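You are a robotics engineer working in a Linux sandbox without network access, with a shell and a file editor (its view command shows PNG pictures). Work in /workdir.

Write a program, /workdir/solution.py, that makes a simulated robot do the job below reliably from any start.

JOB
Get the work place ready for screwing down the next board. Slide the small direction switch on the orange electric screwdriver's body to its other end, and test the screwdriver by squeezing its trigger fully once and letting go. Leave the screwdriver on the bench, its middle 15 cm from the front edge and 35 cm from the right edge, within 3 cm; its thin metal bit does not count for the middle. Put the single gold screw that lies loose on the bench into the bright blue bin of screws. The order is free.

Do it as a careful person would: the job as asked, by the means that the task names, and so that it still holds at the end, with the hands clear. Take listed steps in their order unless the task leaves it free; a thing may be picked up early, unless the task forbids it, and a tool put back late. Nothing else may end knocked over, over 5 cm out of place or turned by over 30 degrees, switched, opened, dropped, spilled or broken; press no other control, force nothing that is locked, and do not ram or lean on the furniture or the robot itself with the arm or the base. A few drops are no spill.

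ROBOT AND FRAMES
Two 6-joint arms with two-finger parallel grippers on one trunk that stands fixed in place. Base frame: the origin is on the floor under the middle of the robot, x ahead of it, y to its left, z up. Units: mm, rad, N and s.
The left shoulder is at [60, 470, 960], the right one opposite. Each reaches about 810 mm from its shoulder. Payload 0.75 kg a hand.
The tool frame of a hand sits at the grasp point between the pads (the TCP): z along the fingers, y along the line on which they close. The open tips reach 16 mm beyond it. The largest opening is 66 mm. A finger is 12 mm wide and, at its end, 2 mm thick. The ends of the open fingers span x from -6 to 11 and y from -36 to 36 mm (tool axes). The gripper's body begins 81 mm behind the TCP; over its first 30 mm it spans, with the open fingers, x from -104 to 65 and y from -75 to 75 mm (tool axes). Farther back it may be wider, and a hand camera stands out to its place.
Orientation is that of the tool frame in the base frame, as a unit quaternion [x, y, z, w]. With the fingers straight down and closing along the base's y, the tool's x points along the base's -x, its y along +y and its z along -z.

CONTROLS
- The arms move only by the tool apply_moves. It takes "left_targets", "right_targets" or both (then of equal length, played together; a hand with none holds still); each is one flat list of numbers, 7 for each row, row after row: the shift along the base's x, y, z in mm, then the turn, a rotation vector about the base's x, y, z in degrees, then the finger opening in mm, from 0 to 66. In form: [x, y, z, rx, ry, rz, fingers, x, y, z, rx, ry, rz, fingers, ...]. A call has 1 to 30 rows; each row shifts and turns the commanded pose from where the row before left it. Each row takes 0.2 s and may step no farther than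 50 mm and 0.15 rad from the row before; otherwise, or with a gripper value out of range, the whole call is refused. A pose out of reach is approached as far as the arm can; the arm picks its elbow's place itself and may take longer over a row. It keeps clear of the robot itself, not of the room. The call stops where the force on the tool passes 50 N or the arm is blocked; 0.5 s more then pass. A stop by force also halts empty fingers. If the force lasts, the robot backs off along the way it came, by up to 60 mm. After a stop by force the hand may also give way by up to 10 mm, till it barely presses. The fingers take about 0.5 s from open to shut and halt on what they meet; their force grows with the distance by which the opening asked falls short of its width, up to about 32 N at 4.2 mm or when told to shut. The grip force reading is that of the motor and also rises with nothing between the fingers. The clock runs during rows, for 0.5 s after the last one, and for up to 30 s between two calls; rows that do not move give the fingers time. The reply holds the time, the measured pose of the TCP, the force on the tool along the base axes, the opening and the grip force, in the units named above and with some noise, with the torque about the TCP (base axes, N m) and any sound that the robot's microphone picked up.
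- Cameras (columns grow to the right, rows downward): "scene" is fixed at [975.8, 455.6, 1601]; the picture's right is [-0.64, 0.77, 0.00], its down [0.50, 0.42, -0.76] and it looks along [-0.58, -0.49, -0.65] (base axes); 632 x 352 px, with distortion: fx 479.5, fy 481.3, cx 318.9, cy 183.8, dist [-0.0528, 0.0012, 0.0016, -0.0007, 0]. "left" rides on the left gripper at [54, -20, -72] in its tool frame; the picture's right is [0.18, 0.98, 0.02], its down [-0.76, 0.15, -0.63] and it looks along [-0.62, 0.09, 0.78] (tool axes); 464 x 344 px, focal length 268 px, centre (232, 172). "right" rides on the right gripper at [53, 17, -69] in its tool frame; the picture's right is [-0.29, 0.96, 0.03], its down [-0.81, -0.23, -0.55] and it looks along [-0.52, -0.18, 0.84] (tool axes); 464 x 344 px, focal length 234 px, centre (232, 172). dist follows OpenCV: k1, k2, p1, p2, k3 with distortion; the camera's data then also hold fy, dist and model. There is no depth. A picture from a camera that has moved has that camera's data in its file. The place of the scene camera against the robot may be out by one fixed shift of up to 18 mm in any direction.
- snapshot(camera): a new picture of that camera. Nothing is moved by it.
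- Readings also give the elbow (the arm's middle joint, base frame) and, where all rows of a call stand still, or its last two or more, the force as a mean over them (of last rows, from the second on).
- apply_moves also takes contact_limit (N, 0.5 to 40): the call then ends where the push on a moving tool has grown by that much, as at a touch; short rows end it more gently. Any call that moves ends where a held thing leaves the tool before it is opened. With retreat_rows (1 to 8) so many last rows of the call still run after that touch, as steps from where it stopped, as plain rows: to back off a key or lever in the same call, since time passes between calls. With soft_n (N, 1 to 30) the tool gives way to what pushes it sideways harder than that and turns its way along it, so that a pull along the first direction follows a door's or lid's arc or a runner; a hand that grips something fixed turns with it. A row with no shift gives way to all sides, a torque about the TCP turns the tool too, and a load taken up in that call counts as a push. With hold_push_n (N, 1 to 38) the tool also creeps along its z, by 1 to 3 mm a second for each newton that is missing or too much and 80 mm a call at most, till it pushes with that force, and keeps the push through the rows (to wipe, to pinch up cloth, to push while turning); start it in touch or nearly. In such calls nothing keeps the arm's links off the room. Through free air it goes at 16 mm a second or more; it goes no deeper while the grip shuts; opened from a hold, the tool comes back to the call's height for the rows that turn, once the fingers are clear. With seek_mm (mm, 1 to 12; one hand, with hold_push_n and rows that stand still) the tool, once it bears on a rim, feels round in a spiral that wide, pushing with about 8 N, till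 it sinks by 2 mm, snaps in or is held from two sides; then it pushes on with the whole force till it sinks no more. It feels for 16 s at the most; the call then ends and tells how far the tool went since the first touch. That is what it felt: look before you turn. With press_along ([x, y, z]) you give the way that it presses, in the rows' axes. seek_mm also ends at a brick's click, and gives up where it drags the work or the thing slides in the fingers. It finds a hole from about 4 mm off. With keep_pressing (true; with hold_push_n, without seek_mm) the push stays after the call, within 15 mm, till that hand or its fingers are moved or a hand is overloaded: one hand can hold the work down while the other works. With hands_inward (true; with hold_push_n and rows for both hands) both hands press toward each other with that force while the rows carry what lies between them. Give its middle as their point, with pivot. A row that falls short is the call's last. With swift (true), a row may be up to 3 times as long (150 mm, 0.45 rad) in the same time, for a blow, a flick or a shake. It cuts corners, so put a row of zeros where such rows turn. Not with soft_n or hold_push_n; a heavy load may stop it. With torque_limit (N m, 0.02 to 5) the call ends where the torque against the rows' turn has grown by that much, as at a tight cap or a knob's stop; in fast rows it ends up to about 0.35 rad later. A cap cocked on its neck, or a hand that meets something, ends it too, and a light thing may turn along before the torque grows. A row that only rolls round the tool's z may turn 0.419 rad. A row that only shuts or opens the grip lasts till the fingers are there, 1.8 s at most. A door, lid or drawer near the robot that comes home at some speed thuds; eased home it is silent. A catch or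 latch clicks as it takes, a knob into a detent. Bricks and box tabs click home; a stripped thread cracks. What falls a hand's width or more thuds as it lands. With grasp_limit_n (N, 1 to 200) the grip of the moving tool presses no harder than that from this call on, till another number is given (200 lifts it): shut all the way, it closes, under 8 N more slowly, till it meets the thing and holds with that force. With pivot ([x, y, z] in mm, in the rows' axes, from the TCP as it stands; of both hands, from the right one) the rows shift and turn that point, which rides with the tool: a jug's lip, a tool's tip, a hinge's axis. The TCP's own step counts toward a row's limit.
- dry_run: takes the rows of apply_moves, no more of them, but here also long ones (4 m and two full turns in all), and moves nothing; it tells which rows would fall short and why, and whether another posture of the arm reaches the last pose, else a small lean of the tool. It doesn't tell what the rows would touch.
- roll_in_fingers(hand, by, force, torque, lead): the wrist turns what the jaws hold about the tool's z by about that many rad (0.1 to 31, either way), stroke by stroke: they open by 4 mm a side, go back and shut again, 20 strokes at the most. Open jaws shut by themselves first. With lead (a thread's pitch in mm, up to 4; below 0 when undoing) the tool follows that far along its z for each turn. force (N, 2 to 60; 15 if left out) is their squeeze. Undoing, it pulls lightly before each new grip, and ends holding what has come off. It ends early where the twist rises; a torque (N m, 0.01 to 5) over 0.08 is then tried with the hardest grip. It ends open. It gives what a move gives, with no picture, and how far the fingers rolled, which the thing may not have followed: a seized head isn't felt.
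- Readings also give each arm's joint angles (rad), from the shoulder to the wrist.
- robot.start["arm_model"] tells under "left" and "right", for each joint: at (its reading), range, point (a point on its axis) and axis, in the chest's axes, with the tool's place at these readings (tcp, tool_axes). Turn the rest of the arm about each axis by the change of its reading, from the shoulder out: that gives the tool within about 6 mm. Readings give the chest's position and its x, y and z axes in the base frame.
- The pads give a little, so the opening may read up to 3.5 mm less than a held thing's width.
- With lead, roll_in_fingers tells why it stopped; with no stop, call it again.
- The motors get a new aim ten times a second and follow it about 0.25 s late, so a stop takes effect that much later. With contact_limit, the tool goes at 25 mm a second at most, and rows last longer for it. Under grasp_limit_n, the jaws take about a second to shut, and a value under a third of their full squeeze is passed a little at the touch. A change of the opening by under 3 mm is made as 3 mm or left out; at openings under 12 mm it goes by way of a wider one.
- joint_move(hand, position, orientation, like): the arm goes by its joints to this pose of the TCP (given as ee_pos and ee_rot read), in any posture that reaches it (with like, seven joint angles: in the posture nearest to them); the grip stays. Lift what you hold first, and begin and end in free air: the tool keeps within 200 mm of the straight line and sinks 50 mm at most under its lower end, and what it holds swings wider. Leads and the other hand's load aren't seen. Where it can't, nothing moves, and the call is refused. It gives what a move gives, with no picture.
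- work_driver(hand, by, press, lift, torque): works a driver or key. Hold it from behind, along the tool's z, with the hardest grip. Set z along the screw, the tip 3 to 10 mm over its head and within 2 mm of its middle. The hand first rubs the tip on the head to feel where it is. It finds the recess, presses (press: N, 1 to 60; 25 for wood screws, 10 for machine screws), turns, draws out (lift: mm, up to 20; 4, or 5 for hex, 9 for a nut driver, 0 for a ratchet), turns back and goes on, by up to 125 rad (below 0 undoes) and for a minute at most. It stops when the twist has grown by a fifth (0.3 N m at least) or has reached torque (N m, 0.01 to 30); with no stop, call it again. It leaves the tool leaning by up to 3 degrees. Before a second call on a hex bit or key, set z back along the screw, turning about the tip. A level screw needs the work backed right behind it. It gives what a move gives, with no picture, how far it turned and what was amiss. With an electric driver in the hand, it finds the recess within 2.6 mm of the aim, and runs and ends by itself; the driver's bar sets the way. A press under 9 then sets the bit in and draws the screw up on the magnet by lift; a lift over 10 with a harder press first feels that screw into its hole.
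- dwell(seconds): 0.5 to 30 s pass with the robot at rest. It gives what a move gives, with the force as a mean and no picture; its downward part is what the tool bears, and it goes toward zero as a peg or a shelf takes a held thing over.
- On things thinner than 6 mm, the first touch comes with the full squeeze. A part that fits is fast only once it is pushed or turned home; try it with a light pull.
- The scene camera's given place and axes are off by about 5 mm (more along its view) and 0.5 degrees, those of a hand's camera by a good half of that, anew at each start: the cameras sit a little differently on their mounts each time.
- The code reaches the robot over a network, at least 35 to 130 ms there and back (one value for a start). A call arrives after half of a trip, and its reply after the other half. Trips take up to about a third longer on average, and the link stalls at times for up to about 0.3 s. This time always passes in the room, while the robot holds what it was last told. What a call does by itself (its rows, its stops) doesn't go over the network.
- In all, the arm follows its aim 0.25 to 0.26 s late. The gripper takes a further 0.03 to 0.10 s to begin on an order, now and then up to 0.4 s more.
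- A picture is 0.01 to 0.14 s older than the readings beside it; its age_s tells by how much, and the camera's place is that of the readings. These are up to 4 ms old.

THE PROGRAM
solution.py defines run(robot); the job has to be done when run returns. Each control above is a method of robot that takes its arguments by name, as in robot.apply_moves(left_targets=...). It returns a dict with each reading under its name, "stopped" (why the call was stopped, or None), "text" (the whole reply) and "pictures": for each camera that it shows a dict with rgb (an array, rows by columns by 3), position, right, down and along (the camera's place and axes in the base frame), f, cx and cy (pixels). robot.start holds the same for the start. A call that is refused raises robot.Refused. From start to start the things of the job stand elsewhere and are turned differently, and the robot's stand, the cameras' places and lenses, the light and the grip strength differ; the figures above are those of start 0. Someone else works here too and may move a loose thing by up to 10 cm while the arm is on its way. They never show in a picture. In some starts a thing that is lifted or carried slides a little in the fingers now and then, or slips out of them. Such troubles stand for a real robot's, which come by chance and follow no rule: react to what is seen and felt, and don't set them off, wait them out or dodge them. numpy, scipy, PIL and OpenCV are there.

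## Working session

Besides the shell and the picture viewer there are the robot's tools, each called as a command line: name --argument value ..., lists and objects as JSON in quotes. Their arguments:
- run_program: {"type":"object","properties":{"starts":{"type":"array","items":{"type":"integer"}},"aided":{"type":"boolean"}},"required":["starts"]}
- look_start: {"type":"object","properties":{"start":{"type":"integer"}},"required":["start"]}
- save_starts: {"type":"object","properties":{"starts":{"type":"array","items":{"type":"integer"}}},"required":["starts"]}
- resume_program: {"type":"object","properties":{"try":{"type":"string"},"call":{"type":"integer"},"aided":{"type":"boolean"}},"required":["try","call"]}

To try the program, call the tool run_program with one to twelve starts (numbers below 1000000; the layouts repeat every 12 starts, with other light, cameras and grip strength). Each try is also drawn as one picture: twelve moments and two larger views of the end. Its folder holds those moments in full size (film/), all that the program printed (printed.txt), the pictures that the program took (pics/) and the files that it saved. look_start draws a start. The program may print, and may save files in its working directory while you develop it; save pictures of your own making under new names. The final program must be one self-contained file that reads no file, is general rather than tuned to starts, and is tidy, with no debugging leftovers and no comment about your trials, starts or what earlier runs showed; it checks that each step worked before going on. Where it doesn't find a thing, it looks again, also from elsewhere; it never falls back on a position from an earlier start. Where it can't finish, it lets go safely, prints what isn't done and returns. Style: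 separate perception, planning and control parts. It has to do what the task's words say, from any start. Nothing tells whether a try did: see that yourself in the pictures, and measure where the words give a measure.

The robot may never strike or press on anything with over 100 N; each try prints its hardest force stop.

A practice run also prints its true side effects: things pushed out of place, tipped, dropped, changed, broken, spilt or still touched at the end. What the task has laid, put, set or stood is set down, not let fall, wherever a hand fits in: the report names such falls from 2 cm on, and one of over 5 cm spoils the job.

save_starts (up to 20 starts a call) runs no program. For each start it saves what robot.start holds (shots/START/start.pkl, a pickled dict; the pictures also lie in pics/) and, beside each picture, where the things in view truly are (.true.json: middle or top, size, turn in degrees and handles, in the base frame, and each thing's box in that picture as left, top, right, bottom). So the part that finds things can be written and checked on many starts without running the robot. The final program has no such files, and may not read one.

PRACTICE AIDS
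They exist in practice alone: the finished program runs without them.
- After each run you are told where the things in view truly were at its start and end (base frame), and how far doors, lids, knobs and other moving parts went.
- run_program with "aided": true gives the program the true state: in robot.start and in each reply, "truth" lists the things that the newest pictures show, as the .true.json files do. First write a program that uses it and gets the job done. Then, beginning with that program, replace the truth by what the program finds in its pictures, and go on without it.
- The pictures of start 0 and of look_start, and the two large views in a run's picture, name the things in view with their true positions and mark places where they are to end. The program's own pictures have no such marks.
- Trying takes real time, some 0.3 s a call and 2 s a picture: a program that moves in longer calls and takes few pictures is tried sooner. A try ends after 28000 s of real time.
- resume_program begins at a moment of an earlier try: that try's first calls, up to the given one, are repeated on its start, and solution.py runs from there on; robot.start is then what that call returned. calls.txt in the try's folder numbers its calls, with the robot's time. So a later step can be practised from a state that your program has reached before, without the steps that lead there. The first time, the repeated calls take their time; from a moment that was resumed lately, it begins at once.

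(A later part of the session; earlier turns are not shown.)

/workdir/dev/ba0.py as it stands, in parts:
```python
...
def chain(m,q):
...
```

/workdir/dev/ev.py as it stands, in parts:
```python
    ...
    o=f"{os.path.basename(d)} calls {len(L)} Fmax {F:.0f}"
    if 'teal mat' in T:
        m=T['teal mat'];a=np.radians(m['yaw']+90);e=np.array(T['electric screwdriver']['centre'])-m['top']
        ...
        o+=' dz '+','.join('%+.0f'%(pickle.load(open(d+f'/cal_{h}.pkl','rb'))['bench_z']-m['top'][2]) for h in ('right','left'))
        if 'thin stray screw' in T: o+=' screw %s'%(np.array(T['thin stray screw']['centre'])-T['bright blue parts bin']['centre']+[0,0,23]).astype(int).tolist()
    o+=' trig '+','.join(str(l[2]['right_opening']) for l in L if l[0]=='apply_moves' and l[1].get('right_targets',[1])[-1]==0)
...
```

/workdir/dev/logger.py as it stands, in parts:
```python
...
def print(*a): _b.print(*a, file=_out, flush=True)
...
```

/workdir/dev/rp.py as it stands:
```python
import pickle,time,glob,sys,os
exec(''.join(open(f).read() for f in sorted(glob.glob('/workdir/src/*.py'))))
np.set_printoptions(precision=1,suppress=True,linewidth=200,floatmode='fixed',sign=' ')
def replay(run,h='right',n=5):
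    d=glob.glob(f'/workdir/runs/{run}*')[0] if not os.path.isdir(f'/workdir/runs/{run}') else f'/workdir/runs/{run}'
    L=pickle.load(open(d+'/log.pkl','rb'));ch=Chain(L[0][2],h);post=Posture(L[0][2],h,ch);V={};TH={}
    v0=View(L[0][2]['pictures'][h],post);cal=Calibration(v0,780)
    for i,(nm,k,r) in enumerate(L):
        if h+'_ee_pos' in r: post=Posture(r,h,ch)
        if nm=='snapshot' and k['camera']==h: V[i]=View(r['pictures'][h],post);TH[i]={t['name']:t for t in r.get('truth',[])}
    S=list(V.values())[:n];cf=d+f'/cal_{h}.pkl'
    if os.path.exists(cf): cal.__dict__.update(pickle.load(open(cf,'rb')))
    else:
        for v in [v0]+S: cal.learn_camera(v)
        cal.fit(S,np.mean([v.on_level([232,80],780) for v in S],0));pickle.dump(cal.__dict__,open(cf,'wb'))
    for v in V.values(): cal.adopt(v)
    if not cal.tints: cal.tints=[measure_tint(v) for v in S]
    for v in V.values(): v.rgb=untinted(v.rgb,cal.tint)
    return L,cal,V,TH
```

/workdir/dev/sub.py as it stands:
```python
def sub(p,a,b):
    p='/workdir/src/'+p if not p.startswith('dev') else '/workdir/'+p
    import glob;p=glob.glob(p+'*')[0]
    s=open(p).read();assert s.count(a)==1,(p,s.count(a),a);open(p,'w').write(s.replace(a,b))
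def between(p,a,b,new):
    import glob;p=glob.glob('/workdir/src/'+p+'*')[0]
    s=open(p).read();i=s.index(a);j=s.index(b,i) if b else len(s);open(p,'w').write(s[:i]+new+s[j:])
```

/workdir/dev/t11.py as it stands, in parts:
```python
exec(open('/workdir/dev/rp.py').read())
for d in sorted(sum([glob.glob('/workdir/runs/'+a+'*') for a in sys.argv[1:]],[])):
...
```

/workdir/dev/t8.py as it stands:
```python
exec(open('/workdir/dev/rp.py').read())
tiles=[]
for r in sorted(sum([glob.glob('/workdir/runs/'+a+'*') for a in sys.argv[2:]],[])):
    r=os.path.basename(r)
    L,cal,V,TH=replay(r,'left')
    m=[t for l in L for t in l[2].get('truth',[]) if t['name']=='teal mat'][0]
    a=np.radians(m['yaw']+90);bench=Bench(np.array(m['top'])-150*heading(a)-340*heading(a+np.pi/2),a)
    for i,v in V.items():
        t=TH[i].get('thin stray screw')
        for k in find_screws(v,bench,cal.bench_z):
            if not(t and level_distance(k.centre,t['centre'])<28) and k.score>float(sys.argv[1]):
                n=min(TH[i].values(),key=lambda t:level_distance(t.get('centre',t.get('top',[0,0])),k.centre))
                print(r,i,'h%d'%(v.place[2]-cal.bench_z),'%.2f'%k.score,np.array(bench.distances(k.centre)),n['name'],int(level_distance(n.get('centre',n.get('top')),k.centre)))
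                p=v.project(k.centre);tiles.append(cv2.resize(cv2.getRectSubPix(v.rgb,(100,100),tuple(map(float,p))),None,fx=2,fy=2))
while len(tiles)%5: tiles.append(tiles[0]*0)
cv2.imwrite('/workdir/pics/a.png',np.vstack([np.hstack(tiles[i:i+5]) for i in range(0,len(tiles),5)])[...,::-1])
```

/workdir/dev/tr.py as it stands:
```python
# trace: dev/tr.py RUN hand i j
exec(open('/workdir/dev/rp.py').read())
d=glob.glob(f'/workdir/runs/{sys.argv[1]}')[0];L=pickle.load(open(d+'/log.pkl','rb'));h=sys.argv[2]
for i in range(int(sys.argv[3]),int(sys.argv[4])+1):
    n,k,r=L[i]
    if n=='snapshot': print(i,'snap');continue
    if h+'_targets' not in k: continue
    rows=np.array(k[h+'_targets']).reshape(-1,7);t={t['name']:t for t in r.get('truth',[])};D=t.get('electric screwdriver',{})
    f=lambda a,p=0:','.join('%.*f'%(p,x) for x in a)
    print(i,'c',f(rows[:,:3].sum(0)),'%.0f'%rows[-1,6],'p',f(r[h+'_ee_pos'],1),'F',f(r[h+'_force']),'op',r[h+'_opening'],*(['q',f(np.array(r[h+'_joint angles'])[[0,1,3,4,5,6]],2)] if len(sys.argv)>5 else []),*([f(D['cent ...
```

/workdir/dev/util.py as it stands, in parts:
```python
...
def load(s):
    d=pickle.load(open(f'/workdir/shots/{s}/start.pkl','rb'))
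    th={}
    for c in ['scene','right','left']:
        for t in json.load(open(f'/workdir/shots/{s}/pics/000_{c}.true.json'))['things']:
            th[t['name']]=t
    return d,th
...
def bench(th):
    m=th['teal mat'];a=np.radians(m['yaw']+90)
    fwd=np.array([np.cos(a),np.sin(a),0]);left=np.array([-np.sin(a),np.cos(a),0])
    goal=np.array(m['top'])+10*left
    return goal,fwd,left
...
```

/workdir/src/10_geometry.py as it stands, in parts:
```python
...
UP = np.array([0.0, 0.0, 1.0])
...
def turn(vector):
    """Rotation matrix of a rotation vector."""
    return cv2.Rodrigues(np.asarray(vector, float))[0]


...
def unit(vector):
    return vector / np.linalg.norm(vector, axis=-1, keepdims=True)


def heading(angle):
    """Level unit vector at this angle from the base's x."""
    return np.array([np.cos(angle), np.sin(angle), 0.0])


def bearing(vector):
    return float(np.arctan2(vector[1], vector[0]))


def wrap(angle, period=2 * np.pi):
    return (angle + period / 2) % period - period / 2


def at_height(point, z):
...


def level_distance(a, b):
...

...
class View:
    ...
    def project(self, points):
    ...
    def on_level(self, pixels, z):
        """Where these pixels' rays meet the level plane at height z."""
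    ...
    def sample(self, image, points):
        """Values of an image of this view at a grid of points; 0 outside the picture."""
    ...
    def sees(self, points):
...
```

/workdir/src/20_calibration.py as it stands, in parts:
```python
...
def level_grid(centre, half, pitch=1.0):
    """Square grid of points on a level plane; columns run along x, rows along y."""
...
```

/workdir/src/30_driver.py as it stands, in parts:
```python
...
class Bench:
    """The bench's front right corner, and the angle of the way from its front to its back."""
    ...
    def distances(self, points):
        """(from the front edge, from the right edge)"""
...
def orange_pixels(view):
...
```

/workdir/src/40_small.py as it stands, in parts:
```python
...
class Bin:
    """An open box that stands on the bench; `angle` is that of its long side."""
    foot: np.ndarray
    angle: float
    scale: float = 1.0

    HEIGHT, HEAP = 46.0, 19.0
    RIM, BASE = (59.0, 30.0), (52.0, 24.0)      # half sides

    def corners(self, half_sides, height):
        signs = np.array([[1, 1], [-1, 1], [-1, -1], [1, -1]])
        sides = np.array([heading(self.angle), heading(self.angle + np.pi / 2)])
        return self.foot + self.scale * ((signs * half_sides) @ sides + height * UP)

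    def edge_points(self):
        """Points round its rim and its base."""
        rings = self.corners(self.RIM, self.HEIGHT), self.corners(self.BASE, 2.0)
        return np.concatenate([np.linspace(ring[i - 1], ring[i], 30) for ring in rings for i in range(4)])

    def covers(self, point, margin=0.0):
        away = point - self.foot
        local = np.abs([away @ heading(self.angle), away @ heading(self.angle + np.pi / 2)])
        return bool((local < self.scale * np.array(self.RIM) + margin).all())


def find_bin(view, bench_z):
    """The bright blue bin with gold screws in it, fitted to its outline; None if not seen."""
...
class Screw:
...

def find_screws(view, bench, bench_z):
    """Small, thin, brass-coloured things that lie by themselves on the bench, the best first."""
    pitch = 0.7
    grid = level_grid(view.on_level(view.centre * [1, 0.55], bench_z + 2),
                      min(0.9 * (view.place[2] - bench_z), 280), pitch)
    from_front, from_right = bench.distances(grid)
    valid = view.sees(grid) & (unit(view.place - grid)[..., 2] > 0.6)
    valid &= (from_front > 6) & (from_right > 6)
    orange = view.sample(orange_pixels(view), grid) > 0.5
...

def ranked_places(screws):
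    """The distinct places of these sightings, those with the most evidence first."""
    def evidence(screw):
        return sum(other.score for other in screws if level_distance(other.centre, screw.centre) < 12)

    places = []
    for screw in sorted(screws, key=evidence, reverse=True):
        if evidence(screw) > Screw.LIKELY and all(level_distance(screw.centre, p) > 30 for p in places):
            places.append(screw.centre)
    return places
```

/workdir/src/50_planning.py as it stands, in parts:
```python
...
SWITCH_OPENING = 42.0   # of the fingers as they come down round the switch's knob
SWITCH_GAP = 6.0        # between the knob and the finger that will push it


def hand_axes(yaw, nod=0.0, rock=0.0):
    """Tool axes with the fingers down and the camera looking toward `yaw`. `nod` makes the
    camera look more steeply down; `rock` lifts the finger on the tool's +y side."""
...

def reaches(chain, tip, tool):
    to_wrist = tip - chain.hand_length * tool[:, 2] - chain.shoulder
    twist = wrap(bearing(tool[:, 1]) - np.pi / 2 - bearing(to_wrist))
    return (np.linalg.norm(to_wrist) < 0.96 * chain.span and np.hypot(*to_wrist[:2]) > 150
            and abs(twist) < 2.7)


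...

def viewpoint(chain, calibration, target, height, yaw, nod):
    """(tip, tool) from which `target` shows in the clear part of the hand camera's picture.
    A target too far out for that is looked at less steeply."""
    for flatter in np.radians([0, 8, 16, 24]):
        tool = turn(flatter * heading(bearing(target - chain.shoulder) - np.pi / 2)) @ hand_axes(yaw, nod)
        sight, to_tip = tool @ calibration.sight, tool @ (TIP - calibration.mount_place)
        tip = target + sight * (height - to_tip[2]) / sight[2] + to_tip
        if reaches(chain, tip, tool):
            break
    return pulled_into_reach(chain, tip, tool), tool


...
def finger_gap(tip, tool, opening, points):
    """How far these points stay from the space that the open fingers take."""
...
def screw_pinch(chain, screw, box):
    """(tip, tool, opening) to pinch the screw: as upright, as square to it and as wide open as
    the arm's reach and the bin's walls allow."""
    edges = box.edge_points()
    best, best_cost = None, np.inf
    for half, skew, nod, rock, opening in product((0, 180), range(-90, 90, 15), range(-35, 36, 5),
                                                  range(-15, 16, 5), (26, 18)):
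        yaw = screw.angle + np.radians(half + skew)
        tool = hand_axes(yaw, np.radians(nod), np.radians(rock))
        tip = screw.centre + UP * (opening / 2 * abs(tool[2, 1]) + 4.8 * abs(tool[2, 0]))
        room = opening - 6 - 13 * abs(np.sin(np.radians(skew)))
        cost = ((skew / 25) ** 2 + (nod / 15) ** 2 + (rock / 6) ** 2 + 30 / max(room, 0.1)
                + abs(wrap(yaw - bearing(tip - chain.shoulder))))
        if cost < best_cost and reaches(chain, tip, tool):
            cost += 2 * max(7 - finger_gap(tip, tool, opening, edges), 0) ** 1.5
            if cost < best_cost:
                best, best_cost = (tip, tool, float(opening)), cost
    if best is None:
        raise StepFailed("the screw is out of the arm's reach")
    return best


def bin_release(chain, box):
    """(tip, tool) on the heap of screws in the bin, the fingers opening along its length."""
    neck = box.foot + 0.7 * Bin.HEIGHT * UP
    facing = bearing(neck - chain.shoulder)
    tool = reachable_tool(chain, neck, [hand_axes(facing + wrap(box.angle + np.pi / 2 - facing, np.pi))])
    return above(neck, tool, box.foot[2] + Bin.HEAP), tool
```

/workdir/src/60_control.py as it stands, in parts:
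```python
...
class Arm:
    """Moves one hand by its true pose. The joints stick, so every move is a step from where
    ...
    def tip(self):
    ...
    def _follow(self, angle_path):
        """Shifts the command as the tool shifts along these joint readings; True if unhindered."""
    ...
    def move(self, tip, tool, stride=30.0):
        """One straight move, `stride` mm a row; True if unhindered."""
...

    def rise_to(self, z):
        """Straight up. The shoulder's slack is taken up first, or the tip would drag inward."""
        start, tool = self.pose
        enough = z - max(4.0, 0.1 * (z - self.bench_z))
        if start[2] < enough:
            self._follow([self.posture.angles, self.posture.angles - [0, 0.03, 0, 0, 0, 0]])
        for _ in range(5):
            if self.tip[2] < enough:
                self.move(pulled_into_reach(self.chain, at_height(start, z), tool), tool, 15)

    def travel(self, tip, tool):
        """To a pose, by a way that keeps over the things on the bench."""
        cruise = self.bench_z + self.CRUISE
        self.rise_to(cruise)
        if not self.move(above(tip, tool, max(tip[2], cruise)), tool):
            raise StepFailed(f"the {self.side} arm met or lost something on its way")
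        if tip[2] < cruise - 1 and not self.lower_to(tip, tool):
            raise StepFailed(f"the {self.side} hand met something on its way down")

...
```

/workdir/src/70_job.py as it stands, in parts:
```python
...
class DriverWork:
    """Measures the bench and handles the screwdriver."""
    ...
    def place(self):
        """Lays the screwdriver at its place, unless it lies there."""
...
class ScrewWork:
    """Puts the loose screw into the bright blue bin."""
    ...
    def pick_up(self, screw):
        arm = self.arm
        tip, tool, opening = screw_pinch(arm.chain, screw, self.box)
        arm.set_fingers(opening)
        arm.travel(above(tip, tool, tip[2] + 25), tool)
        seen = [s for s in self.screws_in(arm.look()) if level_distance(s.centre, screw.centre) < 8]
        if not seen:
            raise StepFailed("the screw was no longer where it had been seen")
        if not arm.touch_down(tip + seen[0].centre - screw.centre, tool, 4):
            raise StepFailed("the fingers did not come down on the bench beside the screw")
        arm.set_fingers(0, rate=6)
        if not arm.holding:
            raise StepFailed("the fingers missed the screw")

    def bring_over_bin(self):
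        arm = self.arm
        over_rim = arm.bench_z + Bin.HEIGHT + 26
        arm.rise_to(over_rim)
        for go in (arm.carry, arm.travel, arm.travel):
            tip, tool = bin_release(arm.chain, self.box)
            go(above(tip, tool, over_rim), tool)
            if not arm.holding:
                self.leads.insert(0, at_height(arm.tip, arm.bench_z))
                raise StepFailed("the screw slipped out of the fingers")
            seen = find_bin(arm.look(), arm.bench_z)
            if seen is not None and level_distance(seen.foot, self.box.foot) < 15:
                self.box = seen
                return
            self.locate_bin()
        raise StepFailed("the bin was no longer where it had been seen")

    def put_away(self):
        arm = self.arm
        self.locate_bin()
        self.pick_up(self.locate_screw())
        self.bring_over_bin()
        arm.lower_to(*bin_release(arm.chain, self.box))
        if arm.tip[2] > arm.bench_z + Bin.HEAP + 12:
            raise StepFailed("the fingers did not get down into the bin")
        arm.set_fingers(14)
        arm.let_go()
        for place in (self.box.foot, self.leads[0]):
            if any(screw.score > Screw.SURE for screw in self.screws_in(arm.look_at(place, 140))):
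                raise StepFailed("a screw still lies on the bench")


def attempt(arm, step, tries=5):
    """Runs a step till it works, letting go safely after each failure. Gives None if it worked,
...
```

```bash
cd /workdir && cat > dev/t12.py <<'E'
# crops of the true screw in left views: dev/t12.py RUN from to
exec(open('/workdir/dev/rp.py').read())
L,cal,V,TH=replay(sys.argv[1],'left');tiles=[]
m=[t for l in L for t in l[2].get('truth',[]) if t['name']=='teal mat'][0]
a=np.radians(m['yaw']+90);bench=Bench(np.array(m['top'])-150*heading(a)-340*heading(a+np.pi/2),a);t=None
for i,v in V.items():
    t=TH[i].get('thin stray screw',t)
    if not(t and int(sys.argv[2])<=i<=int(sys.argv[3])): continue
    c=np.array(t['centre']);p=v.project(c)
    ks=[k for k in find_screws(v,bench,cal.bench_z) if level_distance(k.centre,c)<28]
    print(i,'h%d'%(v.place[2]-cal.bench_z),p.astype(int),bool(v.sees(c[None,None])[0,0]),'%.2f'%unit(v.place-c)[2],['%.2f'%k.score for k in ks],'dist %d'%level_distance(c,[60,470]))
    if v.sees(c[None,None])[0,0]: tiles.append(cv2.resize(cv2.getRectSubPix(v.rgb,(80,80),tuple(map(float,p))),None,fx=2,fy=2))
while len(tiles)%6: tiles.append(tiles[0]*0)
cv2.imwrite('/workdir/pics/a.png',np.vstack([np.hstack(tiles[i:i+6]) for i in range(0,len(tiles),6)])[...,::-1])
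E
python3 dev/t12.py 015_start63 314 368
```

```text
325 h114 [ 256  113] True 0.92 [] dist 512
331 h268 [  31 -201] False 0.82 [] dist 512
333 h207 [ 241   69] True 0.97 [] dist 512
335 h240 [ 235   80] True 0.97 [] dist 512
337 h273 [  55  101] True 0.71 [] dist 619
339 h188 [-541 -922] False 0.59 [] dist 619
341 h185 [-212 -154] False 0.59 [] dist 619
344 h267 [ 300  149] True 0.79 [] dist 619
346 h261 [-116   64] False 0.51 [] dist 619
348 h254 [ 191   54] True 0.92 [] dist 619
350 h201 [-158 -134] False 0.62 [] dist 619
352 h247 [-5  0] False 0.74 [] dist 619
354 h253 [ 331  100] True 0.87 [] dist 619
356 h265 [-168  -49] False 0.55 [] dist 619
358 h235 [202 -54] False 0.90 [] dist 619
360 h184 [-483 -723] False 0.58 [] dist 619
362 h232 [ -66 -161] False 0.71 [] dist 619
364 h203 [-268 -321] False 0.59 [] dist 619
366 h250 [ 348   16] True 0.96 [] dist 619
368 h263 [-301 -251] False 0.55 [] dist 619
```

View /workdir/pics/a.png

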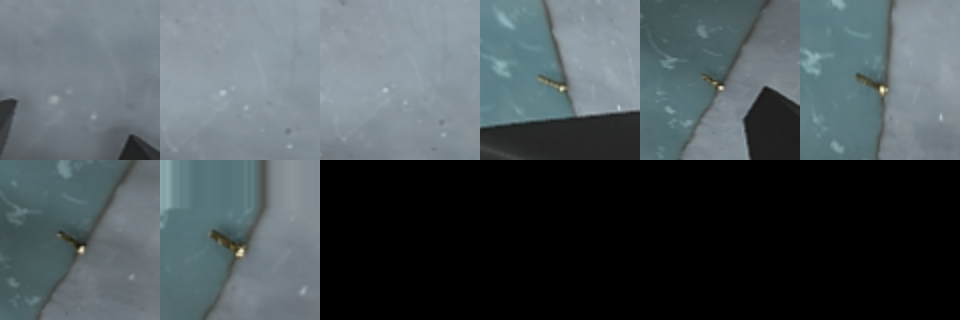

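```bash
cd /workdir && cat > dev/t13.py <<'E'
# rectified views of the heap: dev/t13.py RUN ...
exec(open('/workdir/dev/rp.py').read())
rows=[]
for run in sys.argv[1:]:
    L,cal,V,TH=replay(run,'left');tiles=[]
    for i,v in V.items():
        b=find_bin(v,cal.bench_z)
        if not b or np.linalg.norm(v.place-b.foot)>290 or unit(v.place-b.foot)[2]<0.85: continue
        a=wrap(b.angle-np.radians(TH[i]['bright blue parts bin']['yaw']),np.pi)+np.radians(TH[i]['bright blue parts bin']['yaw'])
        x,y=np.meshgrid(np.arange(-60,60,.4),np.arange(-32,32,.4));g=b.foot+19*UP+x[...,None]*heading(a)+y[...,None]*heading(a+np.pi/2)
        t=np.uint8(v.sample(v.rgb,g));cv2.putText(t,f'{run[-2:]}:{i}',(2,14),0,.5,(255,255,255));tiles.append(t)
    tiles=(tiles[:2]+tiles[-2:] if run[:3]=='011' else tiles[-4:]);tiles+=[tiles[0]*0]*(4-len(tiles));rows.append(np.hstack(tiles))
cv2.imwrite('/workdir/pics/a.png',np.vstack(rows)[...,::-1])
E
python3 dev/t13.py 011_start2 015_start68 014_start56 014_start55
```

```text
(no output)
```

View /workdir/pics/a.png

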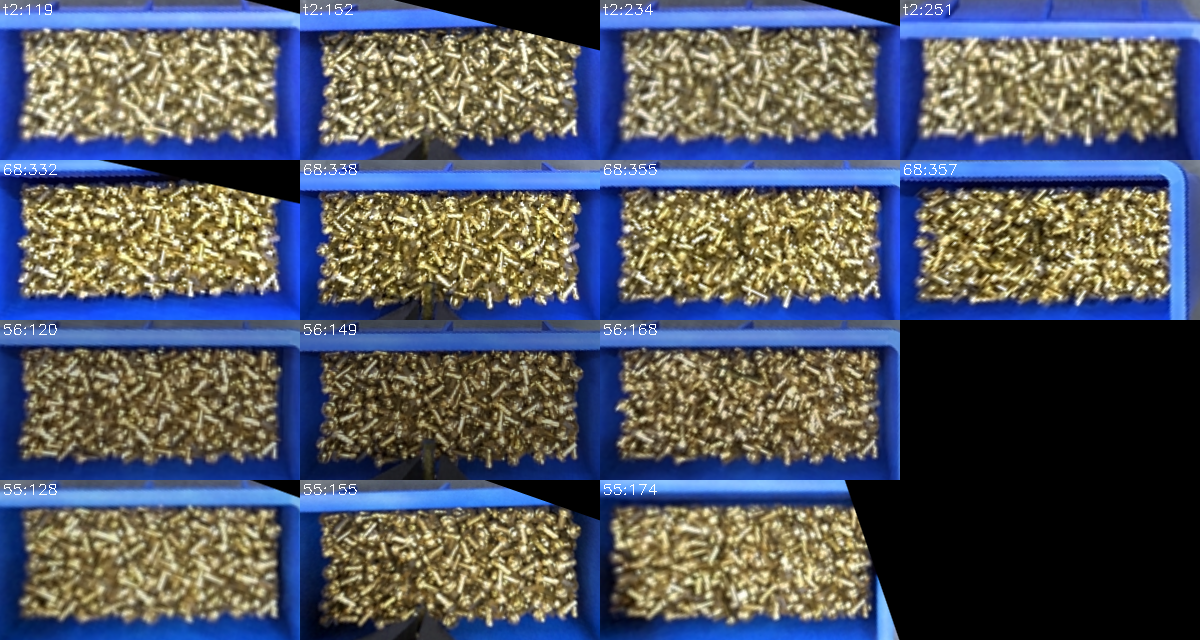

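```bash
cd /workdir && printf 'def run(robot):\n    robot.dwell(seconds=1)\n' > solution.py; python3 dev/tr.py 015_start68 left 344 352 | cut -c1-70
```

```text
344 c 0,0,-6 0 p 298.8,218.4,822.4 F 0,-2,6 op 4.4 400,-249,795 9.0
345 c 0,-0,-6 0 p 298.5,218.6,815.7 F -0,0,5 op 4.4 400,-249,795 9.0
346 c 0,-0,-6 0 p 298.6,218.6,809.3 F -2,3,7 op 4.4 400,-249,795 9.0
347 c 0,-0,-5 0 p 299.5,217.8,806.3 F -2,1,10 op 4.8 400,-249,795 9.0
348 c -1,0,-2 0 p 300.5,217.7,805.0 F 1,-1,9 op 4.8 400,-249,795 9.0
349 c 0,0,0 14 p 300.3,217.5,804.9 F -1,1,-0 op 14.6 400,-249,795 9.0
350 c 0,0,0 34 p 300.2,217.4,804.9 F -0,0,-0 op 34.0 400,-249,795 9.0
351 c 3,-3,11 34 p 299.8,217.0,805.2 F 8,-8,-4 op 34.0 400,-249,795 9.
352 c -0,-0,90 34 p 297.7,218.6,888.3 F -0,-1,-9 op 34.3 400,-249,795 
```

resume_program --try "015_start68" --call 245

```text
start 68: the program ran to its end; ended at 319 s after 1 calls; force stops 2, the hardest at 50 N; side effects: none; picture: runs/016_start68/film.png
truly, at the start (base frame, mm): direction switch middle [443.0, -149.0, 819.0], slid to 0.0 (shut 0.0, open 9.0); screwdriver trigger middle [467.0, -105.0, 795.0], turned to -0.0 degrees (shut 0.0, open 6.0); electric screwdriver middle [446.0, -153.0, 795.0], turned -88.0 degrees; teal mat top [400.0, -262.0, 773.0], turned -88.0 degrees; thin stray screw middle [301.0, 106.0, 775.0], turned -88.0 degrees; bright blue parts bin middle [299.0, 211.0, 796.0], turned -104.0 degrees; screwdriver bit middle [438.0, -10.0, 795.0], turned to -0.0 degrees (shut 0.0, open 360.0); torque ring middle [440.0, -52.0, 795.0], turned to -0.0 degrees (shut -60.0, open 60.0); air screwdriver bit middle [692.0, 119.0, 781.0], turned to 0.0 degrees (shut 0.0, open 360.0)
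truly, at the end (base frame, mm): direction switch middle [397.0, -255.0, 819.0], slid to 9.0 (shut 0.0, open 9.0); screwdriver trigger middle [419.0, -201.0, 795.0], turned to -0.0 degrees (shut 0.0, open 6.0); electric screwdriver middle [400.0, -249.0, 795.0], turned -87.0 degrees; teal mat top [400.0, -262.0, 773.0], turned -88.0 degrees; thin stray screw middle [301.0, 106.0, 775.0], turned -88.0 degrees; bright blue parts bin middle [299.0, 211.0, 796.0], turned -104.0 degrees; screwdriver bit middle [389.0, -107.0, 795.0], turned to -13349.0 degrees (shut 0.0, open 360.0); torque ring middle [391.0, -149.0, 795.0], turned to -0.0 degrees (shut -60.0, open 60.0); air screwdriver bit middle [692.0, 119.0, 781.0], turned to 0.0 degrees (shut 0.0, open 360.0); aluminium chassis plate middle [698.0, 323.0, 820.0], turned -85.0 degrees; screwdriver cord middle [700.0, -482.0, 778.0]
truly, parts that move: direction switch slides from 0 (shut) to 9 (open) mm: 0 at the start, 0 to 9 on the way, 9 at the end; screwdriver trigger turns from 0 (shut) to 6 (open) degrees: -0 at the start, -0 to 6 on the way, -0 at the end; screwdriver bit turns from 0 (shut) to 360 (open) degrees: -0 at the start, -13349 to -0 on the way, -13349 at the end; torque ring turns from -60 (shut) to 60 (open) degrees: -0 at the start, -0 to -0 on the way, -0 at the end; air screwdriver bit turns from 0 (shut) to 360 (open) degrees: 0 at the start, 0 to 0 on the way, 0 at the end; air screwdriver lever turns from 0 (shut) to 6 (open) degrees: -0 at the start, -0 to -0 on the way, -0 at the end
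```

resume_program --try "015_start68" --call 338

```text
start 68: the program ran to its end; ended at 434 s after 1 calls; force stops 0; side effects: long screw is still touched; picture: runs/017_start68/film.png
truly, at the start (base frame, mm): direction switch middle [443.0, -149.0, 819.0], slid to 0.0 (shut 0.0, open 9.0); screwdriver trigger middle [467.0, -105.0, 795.0], turned to -0.0 degrees (shut 0.0, open 6.0); electric screwdriver middle [446.0, -153.0, 795.0], turned -88.0 degrees; teal mat top [400.0, -262.0, 773.0], turned -88.0 degrees; thin stray screw middle [301.0, 106.0, 775.0], turned -88.0 degrees; bright blue parts bin middle [299.0, 211.0, 796.0], turned -104.0 degrees; screwdriver bit middle [438.0, -10.0, 795.0], turned to -0.0 degrees (shut 0.0, open 360.0); torque ring middle [440.0, -52.0, 795.0], turned to -0.0 degrees (shut -60.0, open 60.0); air screwdriver bit middle [692.0, 119.0, 781.0], turned to 0.0 degrees (shut 0.0, open 360.0)
truly, at the end (base frame, mm): direction switch middle [397.0, -255.0, 819.0], slid to 9.0 (shut 0.0, open 9.0); screwdriver trigger middle [419.0, -201.0, 795.0], turned to -0.0 degrees (shut 0.0, open 6.0); electric screwdriver middle [400.0, -249.0, 795.0], turned -87.0 degrees; teal mat top [400.0, -262.0, 773.0], turned -88.0 degrees; thin stray screw middle [300.0, 226.0, 842.0], turned 51.0 degrees; bright blue parts bin middle [299.0, 225.0, 796.0], turned -103.0 degrees; screwdriver bit middle [389.0, -107.0, 795.0], turned to -13349.0 degrees (shut 0.0, open 360.0); torque ring middle [391.0, -149.0, 795.0], turned to -0.0 degrees (shut -60.0, open 60.0); power board middle [678.0, 346.0, 812.0], turned -85.0 degrees; aluminium chassis plate middle [698.0, 323.0, 820.0], turned -85.0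 degrees; screwdriver cord middle [700.0, -482.0, 778.0]
truly, parts that move: direction switch slides from 0 (shut) to 9 (open) mm: 0 at the start, 0 to 9 on the way, 9 at the end; screwdriver trigger turns from 0 (shut) to 6 (open) degrees: -0 at the start, -0 to -0 on the way, -0 at the end; screwdriver bit turns from 0 (shut) to 360 (open) degrees: -0 at the start, -13349 to -0 on the way, -13349 at the end; torque ring turns from -60 (shut) to 60 (open) degrees: -0 at the start, -0 to -0 on the way, -0 at the end; air screwdriver bit turns from 0 (shut) to 360 (open) degrees: 0 at the start, 0 to 0 on the way, 0 at the end
```

```bash
cd /workdir && cat > dev/t14.py <<'E'
import pickle,glob,sys,numpy as np,os
for d in sorted(sum([glob.glob('/workdir/runs/'+a+'*') for a in sys.argv[1:]],[])):
    L=pickle.load(open(d+'/log.pkl','rb'));T={};o=[];last=None
    rel=max(i for i,l in enumerate(L) if l[1].get('left_targets',[1])[-1]==0)
    for i,l in enumerate(L):
        N={t['name']:t for t in l[2].get('truth',[])};T.update(N)
        if i>=rel and 'thin stray screw' in N:
            s=N['thin stray screw'];e=np.array(s['centre'])-T['bright blue parts bin']['centre']+[0,0,23];c='%d,%d,%d/%d'%(*e,s['yaw'])
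            if c!=last:o.append(f'{i-rel}:{c}')
            last=c;end=i-rel
    print(d[-2:],'F%d'%L[rel][2]['left_force'][2],*(o if len(o)<8 else o[:3]+['..%d..'%len(o)]+o[-4:]),'end',end)
E
python3 dev/t14.py 011_start2 013 014 015
```

```text
t2 F17 0:-22,-5,48/-74 1:-23,-4,24/-51 2:-23,-4,24/-52 ..8.. 4:-23,-4,24/-54 8:-23,-4,24/-57 38:-23,-4,24/-64 39:-23,-4,24/-68 end 39
40 F6 0:-2,-1,19/-39 1:-2,4,21/-38 2:-2,3,21/-36 ..10.. 9:-2,4,20/-42 10:-2,4,20/-43 11:-3,4,20/-42 13:-3,4,19/-42 end 13
41 F9 0:1,-1,21/26 1:-2,1,23/77 2:-2,2,22/105 ..8.. 4:-2,1,21/85 5:-2,1,21/87 6:-2,1,21/84 8:-2,1,20/71 end 8
42 F7 0:-1,-1,23/79 1:-2,1,24/-118 2:-3,2,23/-104 3:-3,2,23/-105 8:-3,2,23/-103 end 8
43 F7 0:0,1,21/-2 1:-2,-2,24/-138 2:-2,-2,21/-133 ..9.. 6:-3,-2,20/-133 8:-3,-2,20/-132 10:-3,-2,20/-134 11:-3,-2,20/-131 end 13
44 F6 0:-1,1,21/-92 1:2,-4,23/-54 2:0,-5,22/-65 ..12.. 10:1,-6,21/7 11:1,-6,21/28 12:1,-6,22/13 13:1,-6,22/22 end 13
45 F5 0:1,1,23/-25 1:-1,-1,23/29 2:-1,-1,23/19 ..8.. 4:-1,-1,23/43 5:-1,-1,23/40 6:-1,-1,23/80 8:-1,-1,23/92 end 13
46 F9 0:-1,-2,20/-55 1:12,-3,25/-90 2:12,-2,25/-91 3:12,-2,25/-90 4:12,-2,25/-89 5:12,-2,25/-88 8:12,-2,25/-86 end 13
47 F5 0:-4,1,20/-74 1:-1,1,21/-93 2:-1,1,21/-94 ..10.. 8:-1,1,21/-99 9:-1,1,21/-97 11:-1,1,21/-96 12:-1,1,21/-95 end 13
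48 F7 0:0,-1,19/-45 1:3,-4,22/-45 2:3,-5,20/-56 ..8.. 9:3,-5,20/-58 10:4,-5,20/-54 11:4,-5,20/-50 13:4,-5,20/-41 end 13
49 F5 0:-2,-3,20/-36 1:3,-2,23/-66 2:3,-2,22/-64 ..9.. 5:3,-2,22/-51 6:3,-3,21/-25 7:3,-3,21/-24 9:3,-3,21/-21 end 9
50 F5 0:-3,-3,23/-86 1:2,-5,22/75 3:2,-5,22/78 4:3,-5,22/79 5:3,-5,22/78 8:3,-5,22/76 end 8
51 F4 0:-2,0,20/-102 1:-6,-1,22/-132 2:-4,1,21/-115 ..8.. 5:-4,1,21/-115 7:-4,1,21/-117 8:-4,1,23/-98 9:-3,1,21/-117 end 9
52 F4 0:-3,-1,20/-44 1:-3,-1,22/-78 2:-3,-2,21/-70 ..8.. 4:-3,-2,21/-66 6:-3,-2,21/-65 8:-3,-2,21/-66 10:-3,-2,21/-65 end 13
53 F8 0:0,1,23/-139 1:-1,-1,23/-139 2:-2,-1,22/-142 ..11.. 7:-3,-3,20/-101 8:-3,-4,20/-93 9:-3,-4,19/-95 10:-3,-4,19/-87 end 13
54 F5 0:-1,1,21/-81 1:0,1,23/-40 2:0,1,22/-54 3:0,1,23/-46 4:0,1,22/-58 5:0,1,22/-59 6:0,1,22/-60 end 13
55 F5 0:0,-1,20/32 1:14,-11,27/7 2:14,-11,26/6 ..12.. 10:14,-10,21/20 11:14,-10,20/28 12:14,-10,20/30 13:13,-10,20/29 end 13
56 F11 0:-2,0,17/-90 1:-10,8,25/-108 2:-10,10,24/-116 ..10.. 8:-10,7,22/-120 9:-10,7,23/-125 10:-10,6,22/-138 13:-10,6,22/-139 end 13
57 F5 0:-1,-2,21/-179 1:-4,-2,22/160 2:-4,-3,21/156 ..10.. 7:-4,-3,22/158 9:-4,-2,21/157 10:-4,-2,21/158 11:-4,-3,22/160 end 14
60 F5 0:-4,-4,22/-50 1:-7,0,22/-74 2:-7,0,21/-75 ..9.. 5:-7,1,23/-85 6:-6,1,21/-77 7:-6,1,21/-76 8:-6,1,22/-83 end 8
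61 F6 0:1,-1,21/138 1:-3,-1,23/120 2:-3,1,23/126 4:-3,1,22/127 5:-3,1,23/127 6:-3,1,22/124 8:-3,1,23/125 end 8
63 F2 0:-59,-216,3/-10 1:-59,-216,2/2 end 159
65 F9 0:0,1,21/52 1:-4,-2,21/78 2:-5,-2,20/76 ..8.. 4:-4,-2,20/76 5:-4,-2,20/79 6:-4,-2,20/83 8:-4,-2,20/84 end 8
67 F6 0:-2,-1,23/28 1:1,1,23/28 2:1,1,23/30 ..8.. 4:1,2,23/29 5:1,2,23/33 6:1,2,22/40 8:1,2,22/44 end 47
68 F9 0:-1,1,17/47 1:2,4,25/152 2:1,5,20/-110 ..13.. 10:0,4,20/-56 11:0,4,20/-25 12:0,4,21/-20 13:-1,4,21/-16 end 13
69 F3 0:2,0,21/-47 1:-3,-3,28/-59 2:-5,-1,22/-110 ..8.. 5:-4,-1,21/-123 6:-5,-1,21/-123 8:-5,-2,21/-127 10:-5,-1,21/-125 end 13
71 F8 0:0,0,22/94 1:1,1,24/88 2:0,3,22/84 ..11.. 8:0,4,22/105 10:0,4,22/108 11:-1,4,22/108 13:-1,4,21/109 end 13
```

```bash
cd /workdir && cat > solution.py <<'E'
def run(robot):
    o=[]
    robot.snapshot(camera='left')
    for i in range(100):
        r=robot.dwell(seconds=2)
        t=[t for t in r['truth'] if t['name']=='thin stray screw']
        if i==0: print(t)
        if t: o.append(('%d,%d,%d/'%tuple(t[0]['centre']) if i%10==0 else '')+'%d'%t[0]['yaw'])
    print(*o)
E
grep -n snapshot runs/015_start68/calls.txt | tail -3;  grep -n snapshot runs/013_start44/calls.txt | tail -3
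```

```text
355:355 454.1 s snapshot
357:357 456.0 s snapshot
360:360 461.6 s snapshot
173:173 218.2 s snapshot
175:175 220.0 s snapshot
178:178 225.6 s snapshot
```

resume_program --try "015_start68" --call 355 --aided true

```text
start 68: the program ran to its end; ended at 715 s after 101 calls; force stops 0; side effects: none; picture: runs/018_start68/film.png
truly, at the start (base frame, mm): direction switch middle [443.0, -149.0, 819.0], slid to 0.0 (shut 0.0, open 9.0); screwdriver trigger middle [467.0, -105.0, 795.0], turned to -0.0 degrees (shut 0.0, open 6.0); electric screwdriver middle [446.0, -153.0, 795.0], turned -88.0 degrees; teal mat top [400.0, -262.0, 773.0], turned -88.0 degrees; thin stray screw middle [301.0, 106.0, 775.0], turned -88.0 degrees; bright blue parts bin middle [299.0, 211.0, 796.0], turned -104.0 degrees; screwdriver bit middle [438.0, -10.0, 795.0], turned to -0.0 degrees (shut 0.0, open 360.0); torque ring middle [440.0, -52.0, 795.0], turned to -0.0 degrees (shut -60.0, open 60.0); air screwdriver bit middle [692.0, 119.0, 781.0], turned to 0.0 degrees (shut 0.0, open 360.0)
truly, at the end (base frame, mm): direction switch middle [397.0, -255.0, 819.0], slid to 9.0 (shut 0.0, open 9.0); screwdriver trigger middle [419.0, -201.0, 795.0], turned to -0.0 degrees (shut 0.0, open 6.0); electric screwdriver middle [400.0, -249.0, 795.0], turned -87.0 degrees; teal mat top [400.0, -262.0, 773.0], turned -88.0 degrees; thin stray screw middle [298.0, 211.0, 794.0], turned 139.0 degrees; bright blue parts bin middle [299.0, 225.0, 796.0], turned -103.0 degrees; screwdriver bit middle [389.0, -107.0, 795.0], turned to -13349.0 degrees (shut 0.0, open 360.0); torque ring middle [391.0, -149.0, 795.0], turned to -0.0 degrees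 (shut -60.0, open 60.0); power board middle [678.0, 346.0, 812.0], turned -85.0 degrees; aluminium chassis plate middle [698.0, 323.0, 820.0], turned -85.0 degrees; air screwdriver bit middle [692.0, 119.0, 781.0], turned to 0.0 degrees (shut 0.0, open 360.0); screwdriver cord middle [700.0, -482.0, 778.0]
truly, parts that move: direction switch slides from 0 (shut) to 9 (open) mm: 0 at the start, 0 to 9 on the way, 9 at the end; screwdriver trigger turns from 0 (shut) to 6 (open) degrees: -0 at the start, -0 to -0 on the way, -0 at the end; screwdriver bit turns from 0 (shut) to 360 (open) degrees: -0 at the start, -13349 to -0 on the way, -13349 at the end; torque ring turns from -60 (shut) to 60 (open) degrees: -0 at the start, -0 to -0 on the way, -0 at the end; air screwdriver bit turns from 0 (shut) to 360 (open) degrees: 0 at the start, 0 to 0 on the way, 0 at the end
[{'name': 'thin stray screw', 'centre': [298.0, 213.0, 796.0], 'size': [6.0, 6.0, 17.0], 'yaw': 130.0, 'tilt': 107, 'foot_top_z': [790.0, 803.0]}]
298,213,796/130 138 139 139 139 139 139 139 139 139 298,211,794/139 139 139 139 139 139 139 139 139 139 298,211,794/139 139 139 139 139 139 139 139 139 139 298,211,794/139 139 139 139 139 139 139 139 139 139 298,211,794/139 139 139 139 139 139 139 139 139 139 298,211,794/139 139 139 139 139 139 139 139 139 139 298,211,794/139 139 139 139 139 139 139 139 139 139 298,211,794/139 139 139 139 139 139 139 139 139 139 298,211,794/139 139 139 139 139 139 139 139 139 139 298,211,794/139 139 139 139 139 139 139 139 139 139
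```

```bash
cd /workdir && python3 - <<'E'
exec(open('dev/sub.py').read())
# reach limits
sub('50','''SWITCH_GAP = 6.0        # between the knob and the finger that will push it
''','''SWITCH_GAP = 6.0        # between the knob and the finger that will push it

# Shares of the straight arm's length. The straighter the arm, the more force its friction feigns.
EASY_STRETCH, VIEWING_STRETCH, FULL_STRETCH = 0.89, 0.93, 0.96
''')
between('50',"def reaches(","def viewpoint(",'''def stretch(chain, tip, tool):
    """How straight the arm is in this pose; infinite where its joints' ranges forbid it."""
    to_wrist = tip - chain.hand_length * tool[:, 2] - chain.shoulder
    twist = wrap(bearing(tool[:, 1]) - np.pi / 2 - bearing(to_wrist))
    possible = np.hypot(*to_wrist[:2]) > 150 and abs(twist) < 2.7
    return np.linalg.norm(to_wrist) / chain.span if possible else np.inf


def leaned_into_reach(chain, tip, tool):
    """The tool axes, leaned outward as far as eases the arm's reach; None if that can't."""
    hinge = heading(bearing(tip - chain.shoulder) - np.pi / 2)
    for lean in range(0, 41, 2):
        axes = turn(hinge * np.radians(lean)) @ tool
        if stretch(chain, tip, axes) < np.interp(lean, [12, 40], [EASY_STRETCH, FULL_STRETCH]):
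            return axes
    return None


def pulled_into_reach(chain, tip, tool, limit=FULL_STRETCH):
    """A point near `tip`, at its height, that the arm reaches with these tool axes."""
    easy = at_height(chain.shoulder + 330 * heading(bearing(tip - chain.shoulder)), tip[2])
    nearer = (tip + share * (easy - tip) for share in np.linspace(0, 1, 41))
    return next((point for point in nearer if stretch(chain, point, tool) < limit), easy)


''')
sub('50',"""        if reaches(chain, tip, tool):
            break
    return pulled_into_reach(chain, tip, tool), tool""","""        if stretch(chain, tip, tool) < VIEWING_STRETCH:
            break
    return pulled_into_reach(chain, tip, tool, VIEWING_STRETCH), tool""")
sub('50',"np.radians([0, 8, 16, 24])","np.radians([0, 6, 12, 18, 24])")
sub('50',"""        if cost < best_cost and reaches(chain, tip, tool):
            cost += 2 * max(7 - finger_gap(tip, tool, opening, edges), 0) ** 1.5
""","""        if cost < best_cost and stretch(chain, tip, tool) < FULL_STRETCH:
            cost += (max(stretch(chain, tip, tool) - EASY_STRETCH, 0) / 0.035) ** 2
            cost += 2 * max(7 - finger_gap(tip, tool, opening, edges), 0) ** 1.5
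""")
sub('50','''"""(tip, tool) on the heap of screws in the bin, the fingers opening along its length."""''','''"""(tip, tool) just clear of the screws in the bin, the fingers opening along its length."""''')
sub('50',"box.foot[2] + Bin.HEAP), tool","box.foot[2] + Bin.HEAP + 4), tool")
sub('40',"HEIGHT, HEAP = 46.0, 19.0","HEIGHT, HEAP = 46.0, 23.0")
# rising
between('60',"    def rise_to(","    def travel(",'''    def _free_shoulder(self):
        """Pulls on the shoulder alone till it begins to lift; else the tip would drag inward."""
        stuck_at = self.posture.angles[1]
        for _ in range(6):
            if self.posture.angles[1] > stuck_at - 0.004:
                self._follow([self.posture.angles, self.posture.angles - [0, 0.025, 0, 0, 0, 0]])

    def rise_to(self, z):
        start, tool = self.pose
        enough = z - max(4.0, 0.1 * (z - self.bench_z))
        if start[2] < enough:
            self._free_shoulder()
        for _ in range(5):
            if self.tip[2] < enough:
                self.move(pulled_into_reach(self.chain, at_height(start, z), tool), tool, 15)

''')
# screw detector
between('40',"def find_screws(","def ranked_places(",'''class BenchMap:
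    """A view of the bench top as from straight above, each spot set against its surroundings."""

    PITCH = 0.7

    def __init__(self, view, bench, bench_z):
        self.bench_z = bench_z
        self.grid = level_grid(view.on_level(view.centre * [1, 0.55], bench_z + 2),
                               min(0.9 * (view.place[2] - bench_z), 280), self.PITCH)
        self.valid = view.sees(self.grid) & (unit(view.place - self.grid)[..., 2] > 0.6)
        self.valid &= np.minimum(*bench.distances(self.grid)) > 6
        self.orange = view.sample(orange_pixels(view), self.grid) > 0.5
        image = view.sample(view.rgb, self.grid)
        ground = cv2.medianBlur(np.uint8(image), 25).astype(np.float32)
        change = cv2.GaussianBlur(np.log((image + 15) / (ground + 15)), (0, 0), 1.0)
        self.brass = (change[..., 0] + change[..., 1]) / 2 - change[..., 2]
        self.salience = np.maximum(-change[..., 2], 0) + 1.5 * np.maximum(self.brass, 0)
        self.clutter = np.abs(change).max(2) > 0.22

    def specks(self, level):
        """(window on the map, mask in it) of each small patch that stands out by this much."""
        salient = ndimage.binary_closing((self.salience > level) & self.valid, iterations=2)
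        labels, _ = ndimage.label(salient)
        for label, box in enumerate(ndimage.find_objects(labels), 1):
            near = tuple(slice(max(side.start - 14, 0), side.stop + 14) for side in box)
            speck = labels[near] == label
            if 15 < speck.sum() * self.PITCH ** 2 < 220:
                yield near, speck

    def lies_alone(self, near, speck):
        gap = ndimage.distance_transform_edt(~speck) * self.PITCH
        around = (gap > 3) & (gap < 9) & self.valid[near]
        return (self.valid[near][gap < 2].all() and self.orange[near][gap < 9].sum() < 8
                and self.clutter[near][around].sum() < 0.2 * around.sum())

    def as_screw(self, near, speck):
        """The speck as a screw; None if its shape or colour rules that out."""
        salience = self.salience[near]
        core = speck & (salience > 0.4 * np.percentile(salience[speck], 90))
        points = self.grid[near][core][:, :2]
        axes = np.linalg.eigh(np.cov(points.T, aweights=salience[core]))[1]
        low, high = (points @ axes).min(0), (points @ axes).max(0)
        width, length = high - low + self.PITCH
        colour = np.percentile(self.brass[near][core], 80)
        if not (10 < length < 28 and width < min(11, 0.7 * length) and colour > 0.07):
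            return None
        score = np.exp(-((length - 18) / 7) ** 2) * colour * salience[core].mean()
        return Screw(at_height(axes @ (low + high) / 2, self.bench_z), bearing(axes[:, 1]), score)


def find_screws(view, bench, bench_z):
    """Small, thin, brass-coloured things that lie by themselves on the bench, the best first.
    The higher levels part a screw from a seam or a shadow that it touches."""
    top, found = BenchMap(view, bench, bench_z), []
    for level in (0.2, 0.35, 0.5):
        for speck in top.specks(level):
            screw = top.as_screw(*speck) if top.lies_alone(*speck) else None
            if screw and all(level_distance(screw.centre, other.centre) > 10 for other in found):
                found.append(screw)
    return sorted(found, key=lambda screw: -screw.score)


''')
# job
sub('70',"over_rim = arm.bench_z + Bin.HEIGHT + 26","over_rim = arm.bench_z + Bin.HEIGHT + 19")
sub('70',"""            if not arm.holding:
                self.leads.insert(0""","""            if not (arm.holding or self.box.covers(arm.tip, -15)):
                self.leads.insert(0""")
sub('70',"Bin.HEAP + 12:","Bin.HEAP + 10:")
between('70',"def run(robot):",None,'''def run(robot):
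    left, right = Arm(robot, "left"), Arm(robot, "right")
    driver_work = DriverWork(right)
    troubles = {"the whole job": attempt(left, left.park) or attempt(right, driver_work.survey, 3)}
    if driver_work.bench is not None:
        # The screw goes first, so that it has time to settle among the others.
        screw_work = ScrewWork(left, driver_work.bench)
        troubles["putting the screw into the bin"] = (attempt(right, right.park)
                                                      or attempt(left, screw_work.survey, 3)
                                                      or attempt(left, screw_work.put_away))
        troubles["taking the left hand clear"] = attempt(left, left.park)
        attempt(right, driver_work.place)       # the arm reaches it well there; checked last
        troubles["sliding the switch"] = attempt(right, driver_work.switch_over)
        troubles["testing the trigger"] = attempt(right, driver_work.test_trigger)
        troubles["laying the screwdriver at its place"] = attempt(right, driver_work.place)
    troubles["taking the right hand clear"] = attempt(right, right.park)
    undone = [f"Not done: {what} ({trouble})." for what, trouble in troubles.items() if trouble]
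    print("\\n".join(undone) or "The job is done.")
''')
E
python3 dev/t12.py 015_start63 340 368 | grep True; time python3 dev/t8.py 0.07 012 013 014 015 | cut -c1-90 | tail -40
```

```text
344 h267 [ 300  149] True 0.79 ['0.25'] dist 619
348 h254 [ 191   54] True 0.92 ['0.30'] dist 619
354 h253 [ 331  100] True 0.87 ['0.38'] dist 619
366 h250 [ 348   16] True 0.96 ['0.47'] dist 619
015_start63 416 h257 0.09 [ 211.4  806.1] bright blue parts bin 61
015_start63 418 h200 0.08 [ 321.9  899.1] bright blue parts bin 98
015_start63 420 h248 0.22 [ 322.7  915.9] bright blue parts bin 106
015_start63 426 h237 0.23 [ 321.2  902.6] bright blue parts bin 98
015_start63 430 h230 0.09 [ 391.0  843.6] aluminium chassis plate 105
015_start63 440 h261 0.16 [ 321.7  928.9] bright blue parts bin 112
015_start63 442 h190 0.09 [ 287.3  850.3] bright blue parts bin 59
015_start63 450 h256 0.12 [ 214.4  804.6] bright blue parts bin 62
015_start63 452 h246 0.14 [ 321.7  919.6] bright blue parts bin 107
015_start63 468 h262 0.12 [ 266.0  910.6] bright blue parts bin 58
015_start63 468 h262 0.10 [ 245.6  919.0] bright blue parts bin 56
015_start65 183 h111 0.08 [  39.5  656.8] thin stray screw 59
015_start65 224 h110 0.07 [  39.5  656.7] thin stray screw 79
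015_start65 267 h160 0.11 [  22.5  934.1] bright blue parts bin 54
015_start65 267 h160 0.09 [  57.9  957.7] thin stray screw 28
015_start65 267 h160 0.08 [  38.7  944.8] bright blue parts bin 41
015_start67 297 h227 0.07 [ 144.4  666.2] bright blue parts bin 144
015_start68 231 h329 0.10 [ 498.2  960.5] power board 54
015_start68 237 h271 0.08 [ 130.3  662.2] bright blue parts bin 167
015_start68 241 h206 0.07 [ 130.7  662.4] bright blue parts bin 167
015_start68 243 h272 0.21 [ 109.0  812.2] bright blue parts bin 43
015_start68 243 h272 0.09 [  22.0  660.0] thin stray screw 66
015_start68 245 h202 0.11 [  46.9  762.0] thin stray screw 53
015_start68 245 h202 0.07 [  26.9  660.3] thin stray screw 62
015_start68 294 h110 0.07 [  53.3  661.0] thin stray screw 75
015_start68 300 h271 0.09 [  21.2  660.9] thin stray screw 88
015_start68 302 h203 0.08 [  25.7  660.7] thin stray screw 85
015_start68 312 h119 0.09 [ 130.6  662.2] thin stray screw 95
015_start68 312 h119 0.07 [  57.3  772.8] thin stray screw 39
015_start68 312 h119 0.07 [  18.8  661.3] thin stray screw 89
015_start68 332 h260 0.08 [ 132.1  661.9] screwdriver bit 167
015_start68 338 h158 0.11 [ 105.8  758.5] bright blue parts bin 82
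015_start68 355 h225 0.09 [ 110.2  661.6] screwdriver bit 169
015_start68 355 h225 0.08 [ 133.0  661.6] screwdriver bit 166
015_start68 355 h225 0.07 [  54.9  661.1] bright blue parts bin 169
015_start69 161 h324 0.07 [ 435.4  791.6] air screwdriver bit 84
015_start69 169 h210 0.14 [ 313.3  702.2] bright blue parts bin 107
015_start71 255 h160 0.11 [  96.1  827.0] bright blue parts bin 51
015_start71 285 h227 0.08 [ 134.3  659.6] screwdriver bit 167
015_start71 285 h227 0.08 [ 175.3  827.8] bright blue parts bin 58
real	1m8.320s
user	1m8.194s
sys	0m2.228s
```

```bash
cd /workdir && sed -i 's/(100,100)/(60,60)/; s/%5/%8/; s/i+5\]/i+8]/; s/len(tiles),5)/len(tiles),8)/' dev/t8.py && python3 dev/t8.py 0.1 012 013 014 015 | cut -c1-48 | paste - - 
```

```text
012_start10 171 h221 0.11 [ 161.0  943.1] thin s	013_start40 130 h272 0.11 [ 121.4  882.5] bright
013_start45 117 h335 0.40 [ 259.9  703.9] bright	015_start60 157 h298 0.13 [  90.5  919.4] bright
015_start60 294 h226 0.11 [  71.1  855.8] bright	015_start61 285 h162 0.12 [ 226.5  768.5] thin s
015_start63 254 h304 0.13 [ 442.2  791.9] air sc	015_start63 344 h267 0.25 [ 159.2  648.7] screwd
015_start63 358 h235 0.19 [ 321.2  900.0] bright	015_start63 384 h249 0.15 [ 322.6  917.6] bright
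015_start63 390 h235 0.15 [ 320.8  902.7] bright	015_start63 420 h248 0.22 [ 322.7  915.9] bright
015_start63 426 h237 0.23 [ 321.2  902.6] bright	015_start63 440 h261 0.16 [ 321.7  928.9] bright
015_start63 450 h256 0.12 [ 214.4  804.6] bright	015_start63 452 h246 0.14 [ 321.7  919.6] bright
015_start63 468 h262 0.12 [ 266.0  910.6] bright	015_start63 468 h262 0.10 [ 245.6  919.0] bright
015_start65 267 h160 0.11 [  22.5  934.1] bright	015_start68 243 h272 0.21 [ 109.0  812.2] bright
015_start68 245 h202 0.11 [  46.9  762.0] thin s	015_start68 338 h158 0.11 [ 105.8  758.5] bright
015_start69 169 h210 0.14 [ 313.3  702.2] bright	015_start71 255 h160 0.11 [  96.1  827.0] bright
```

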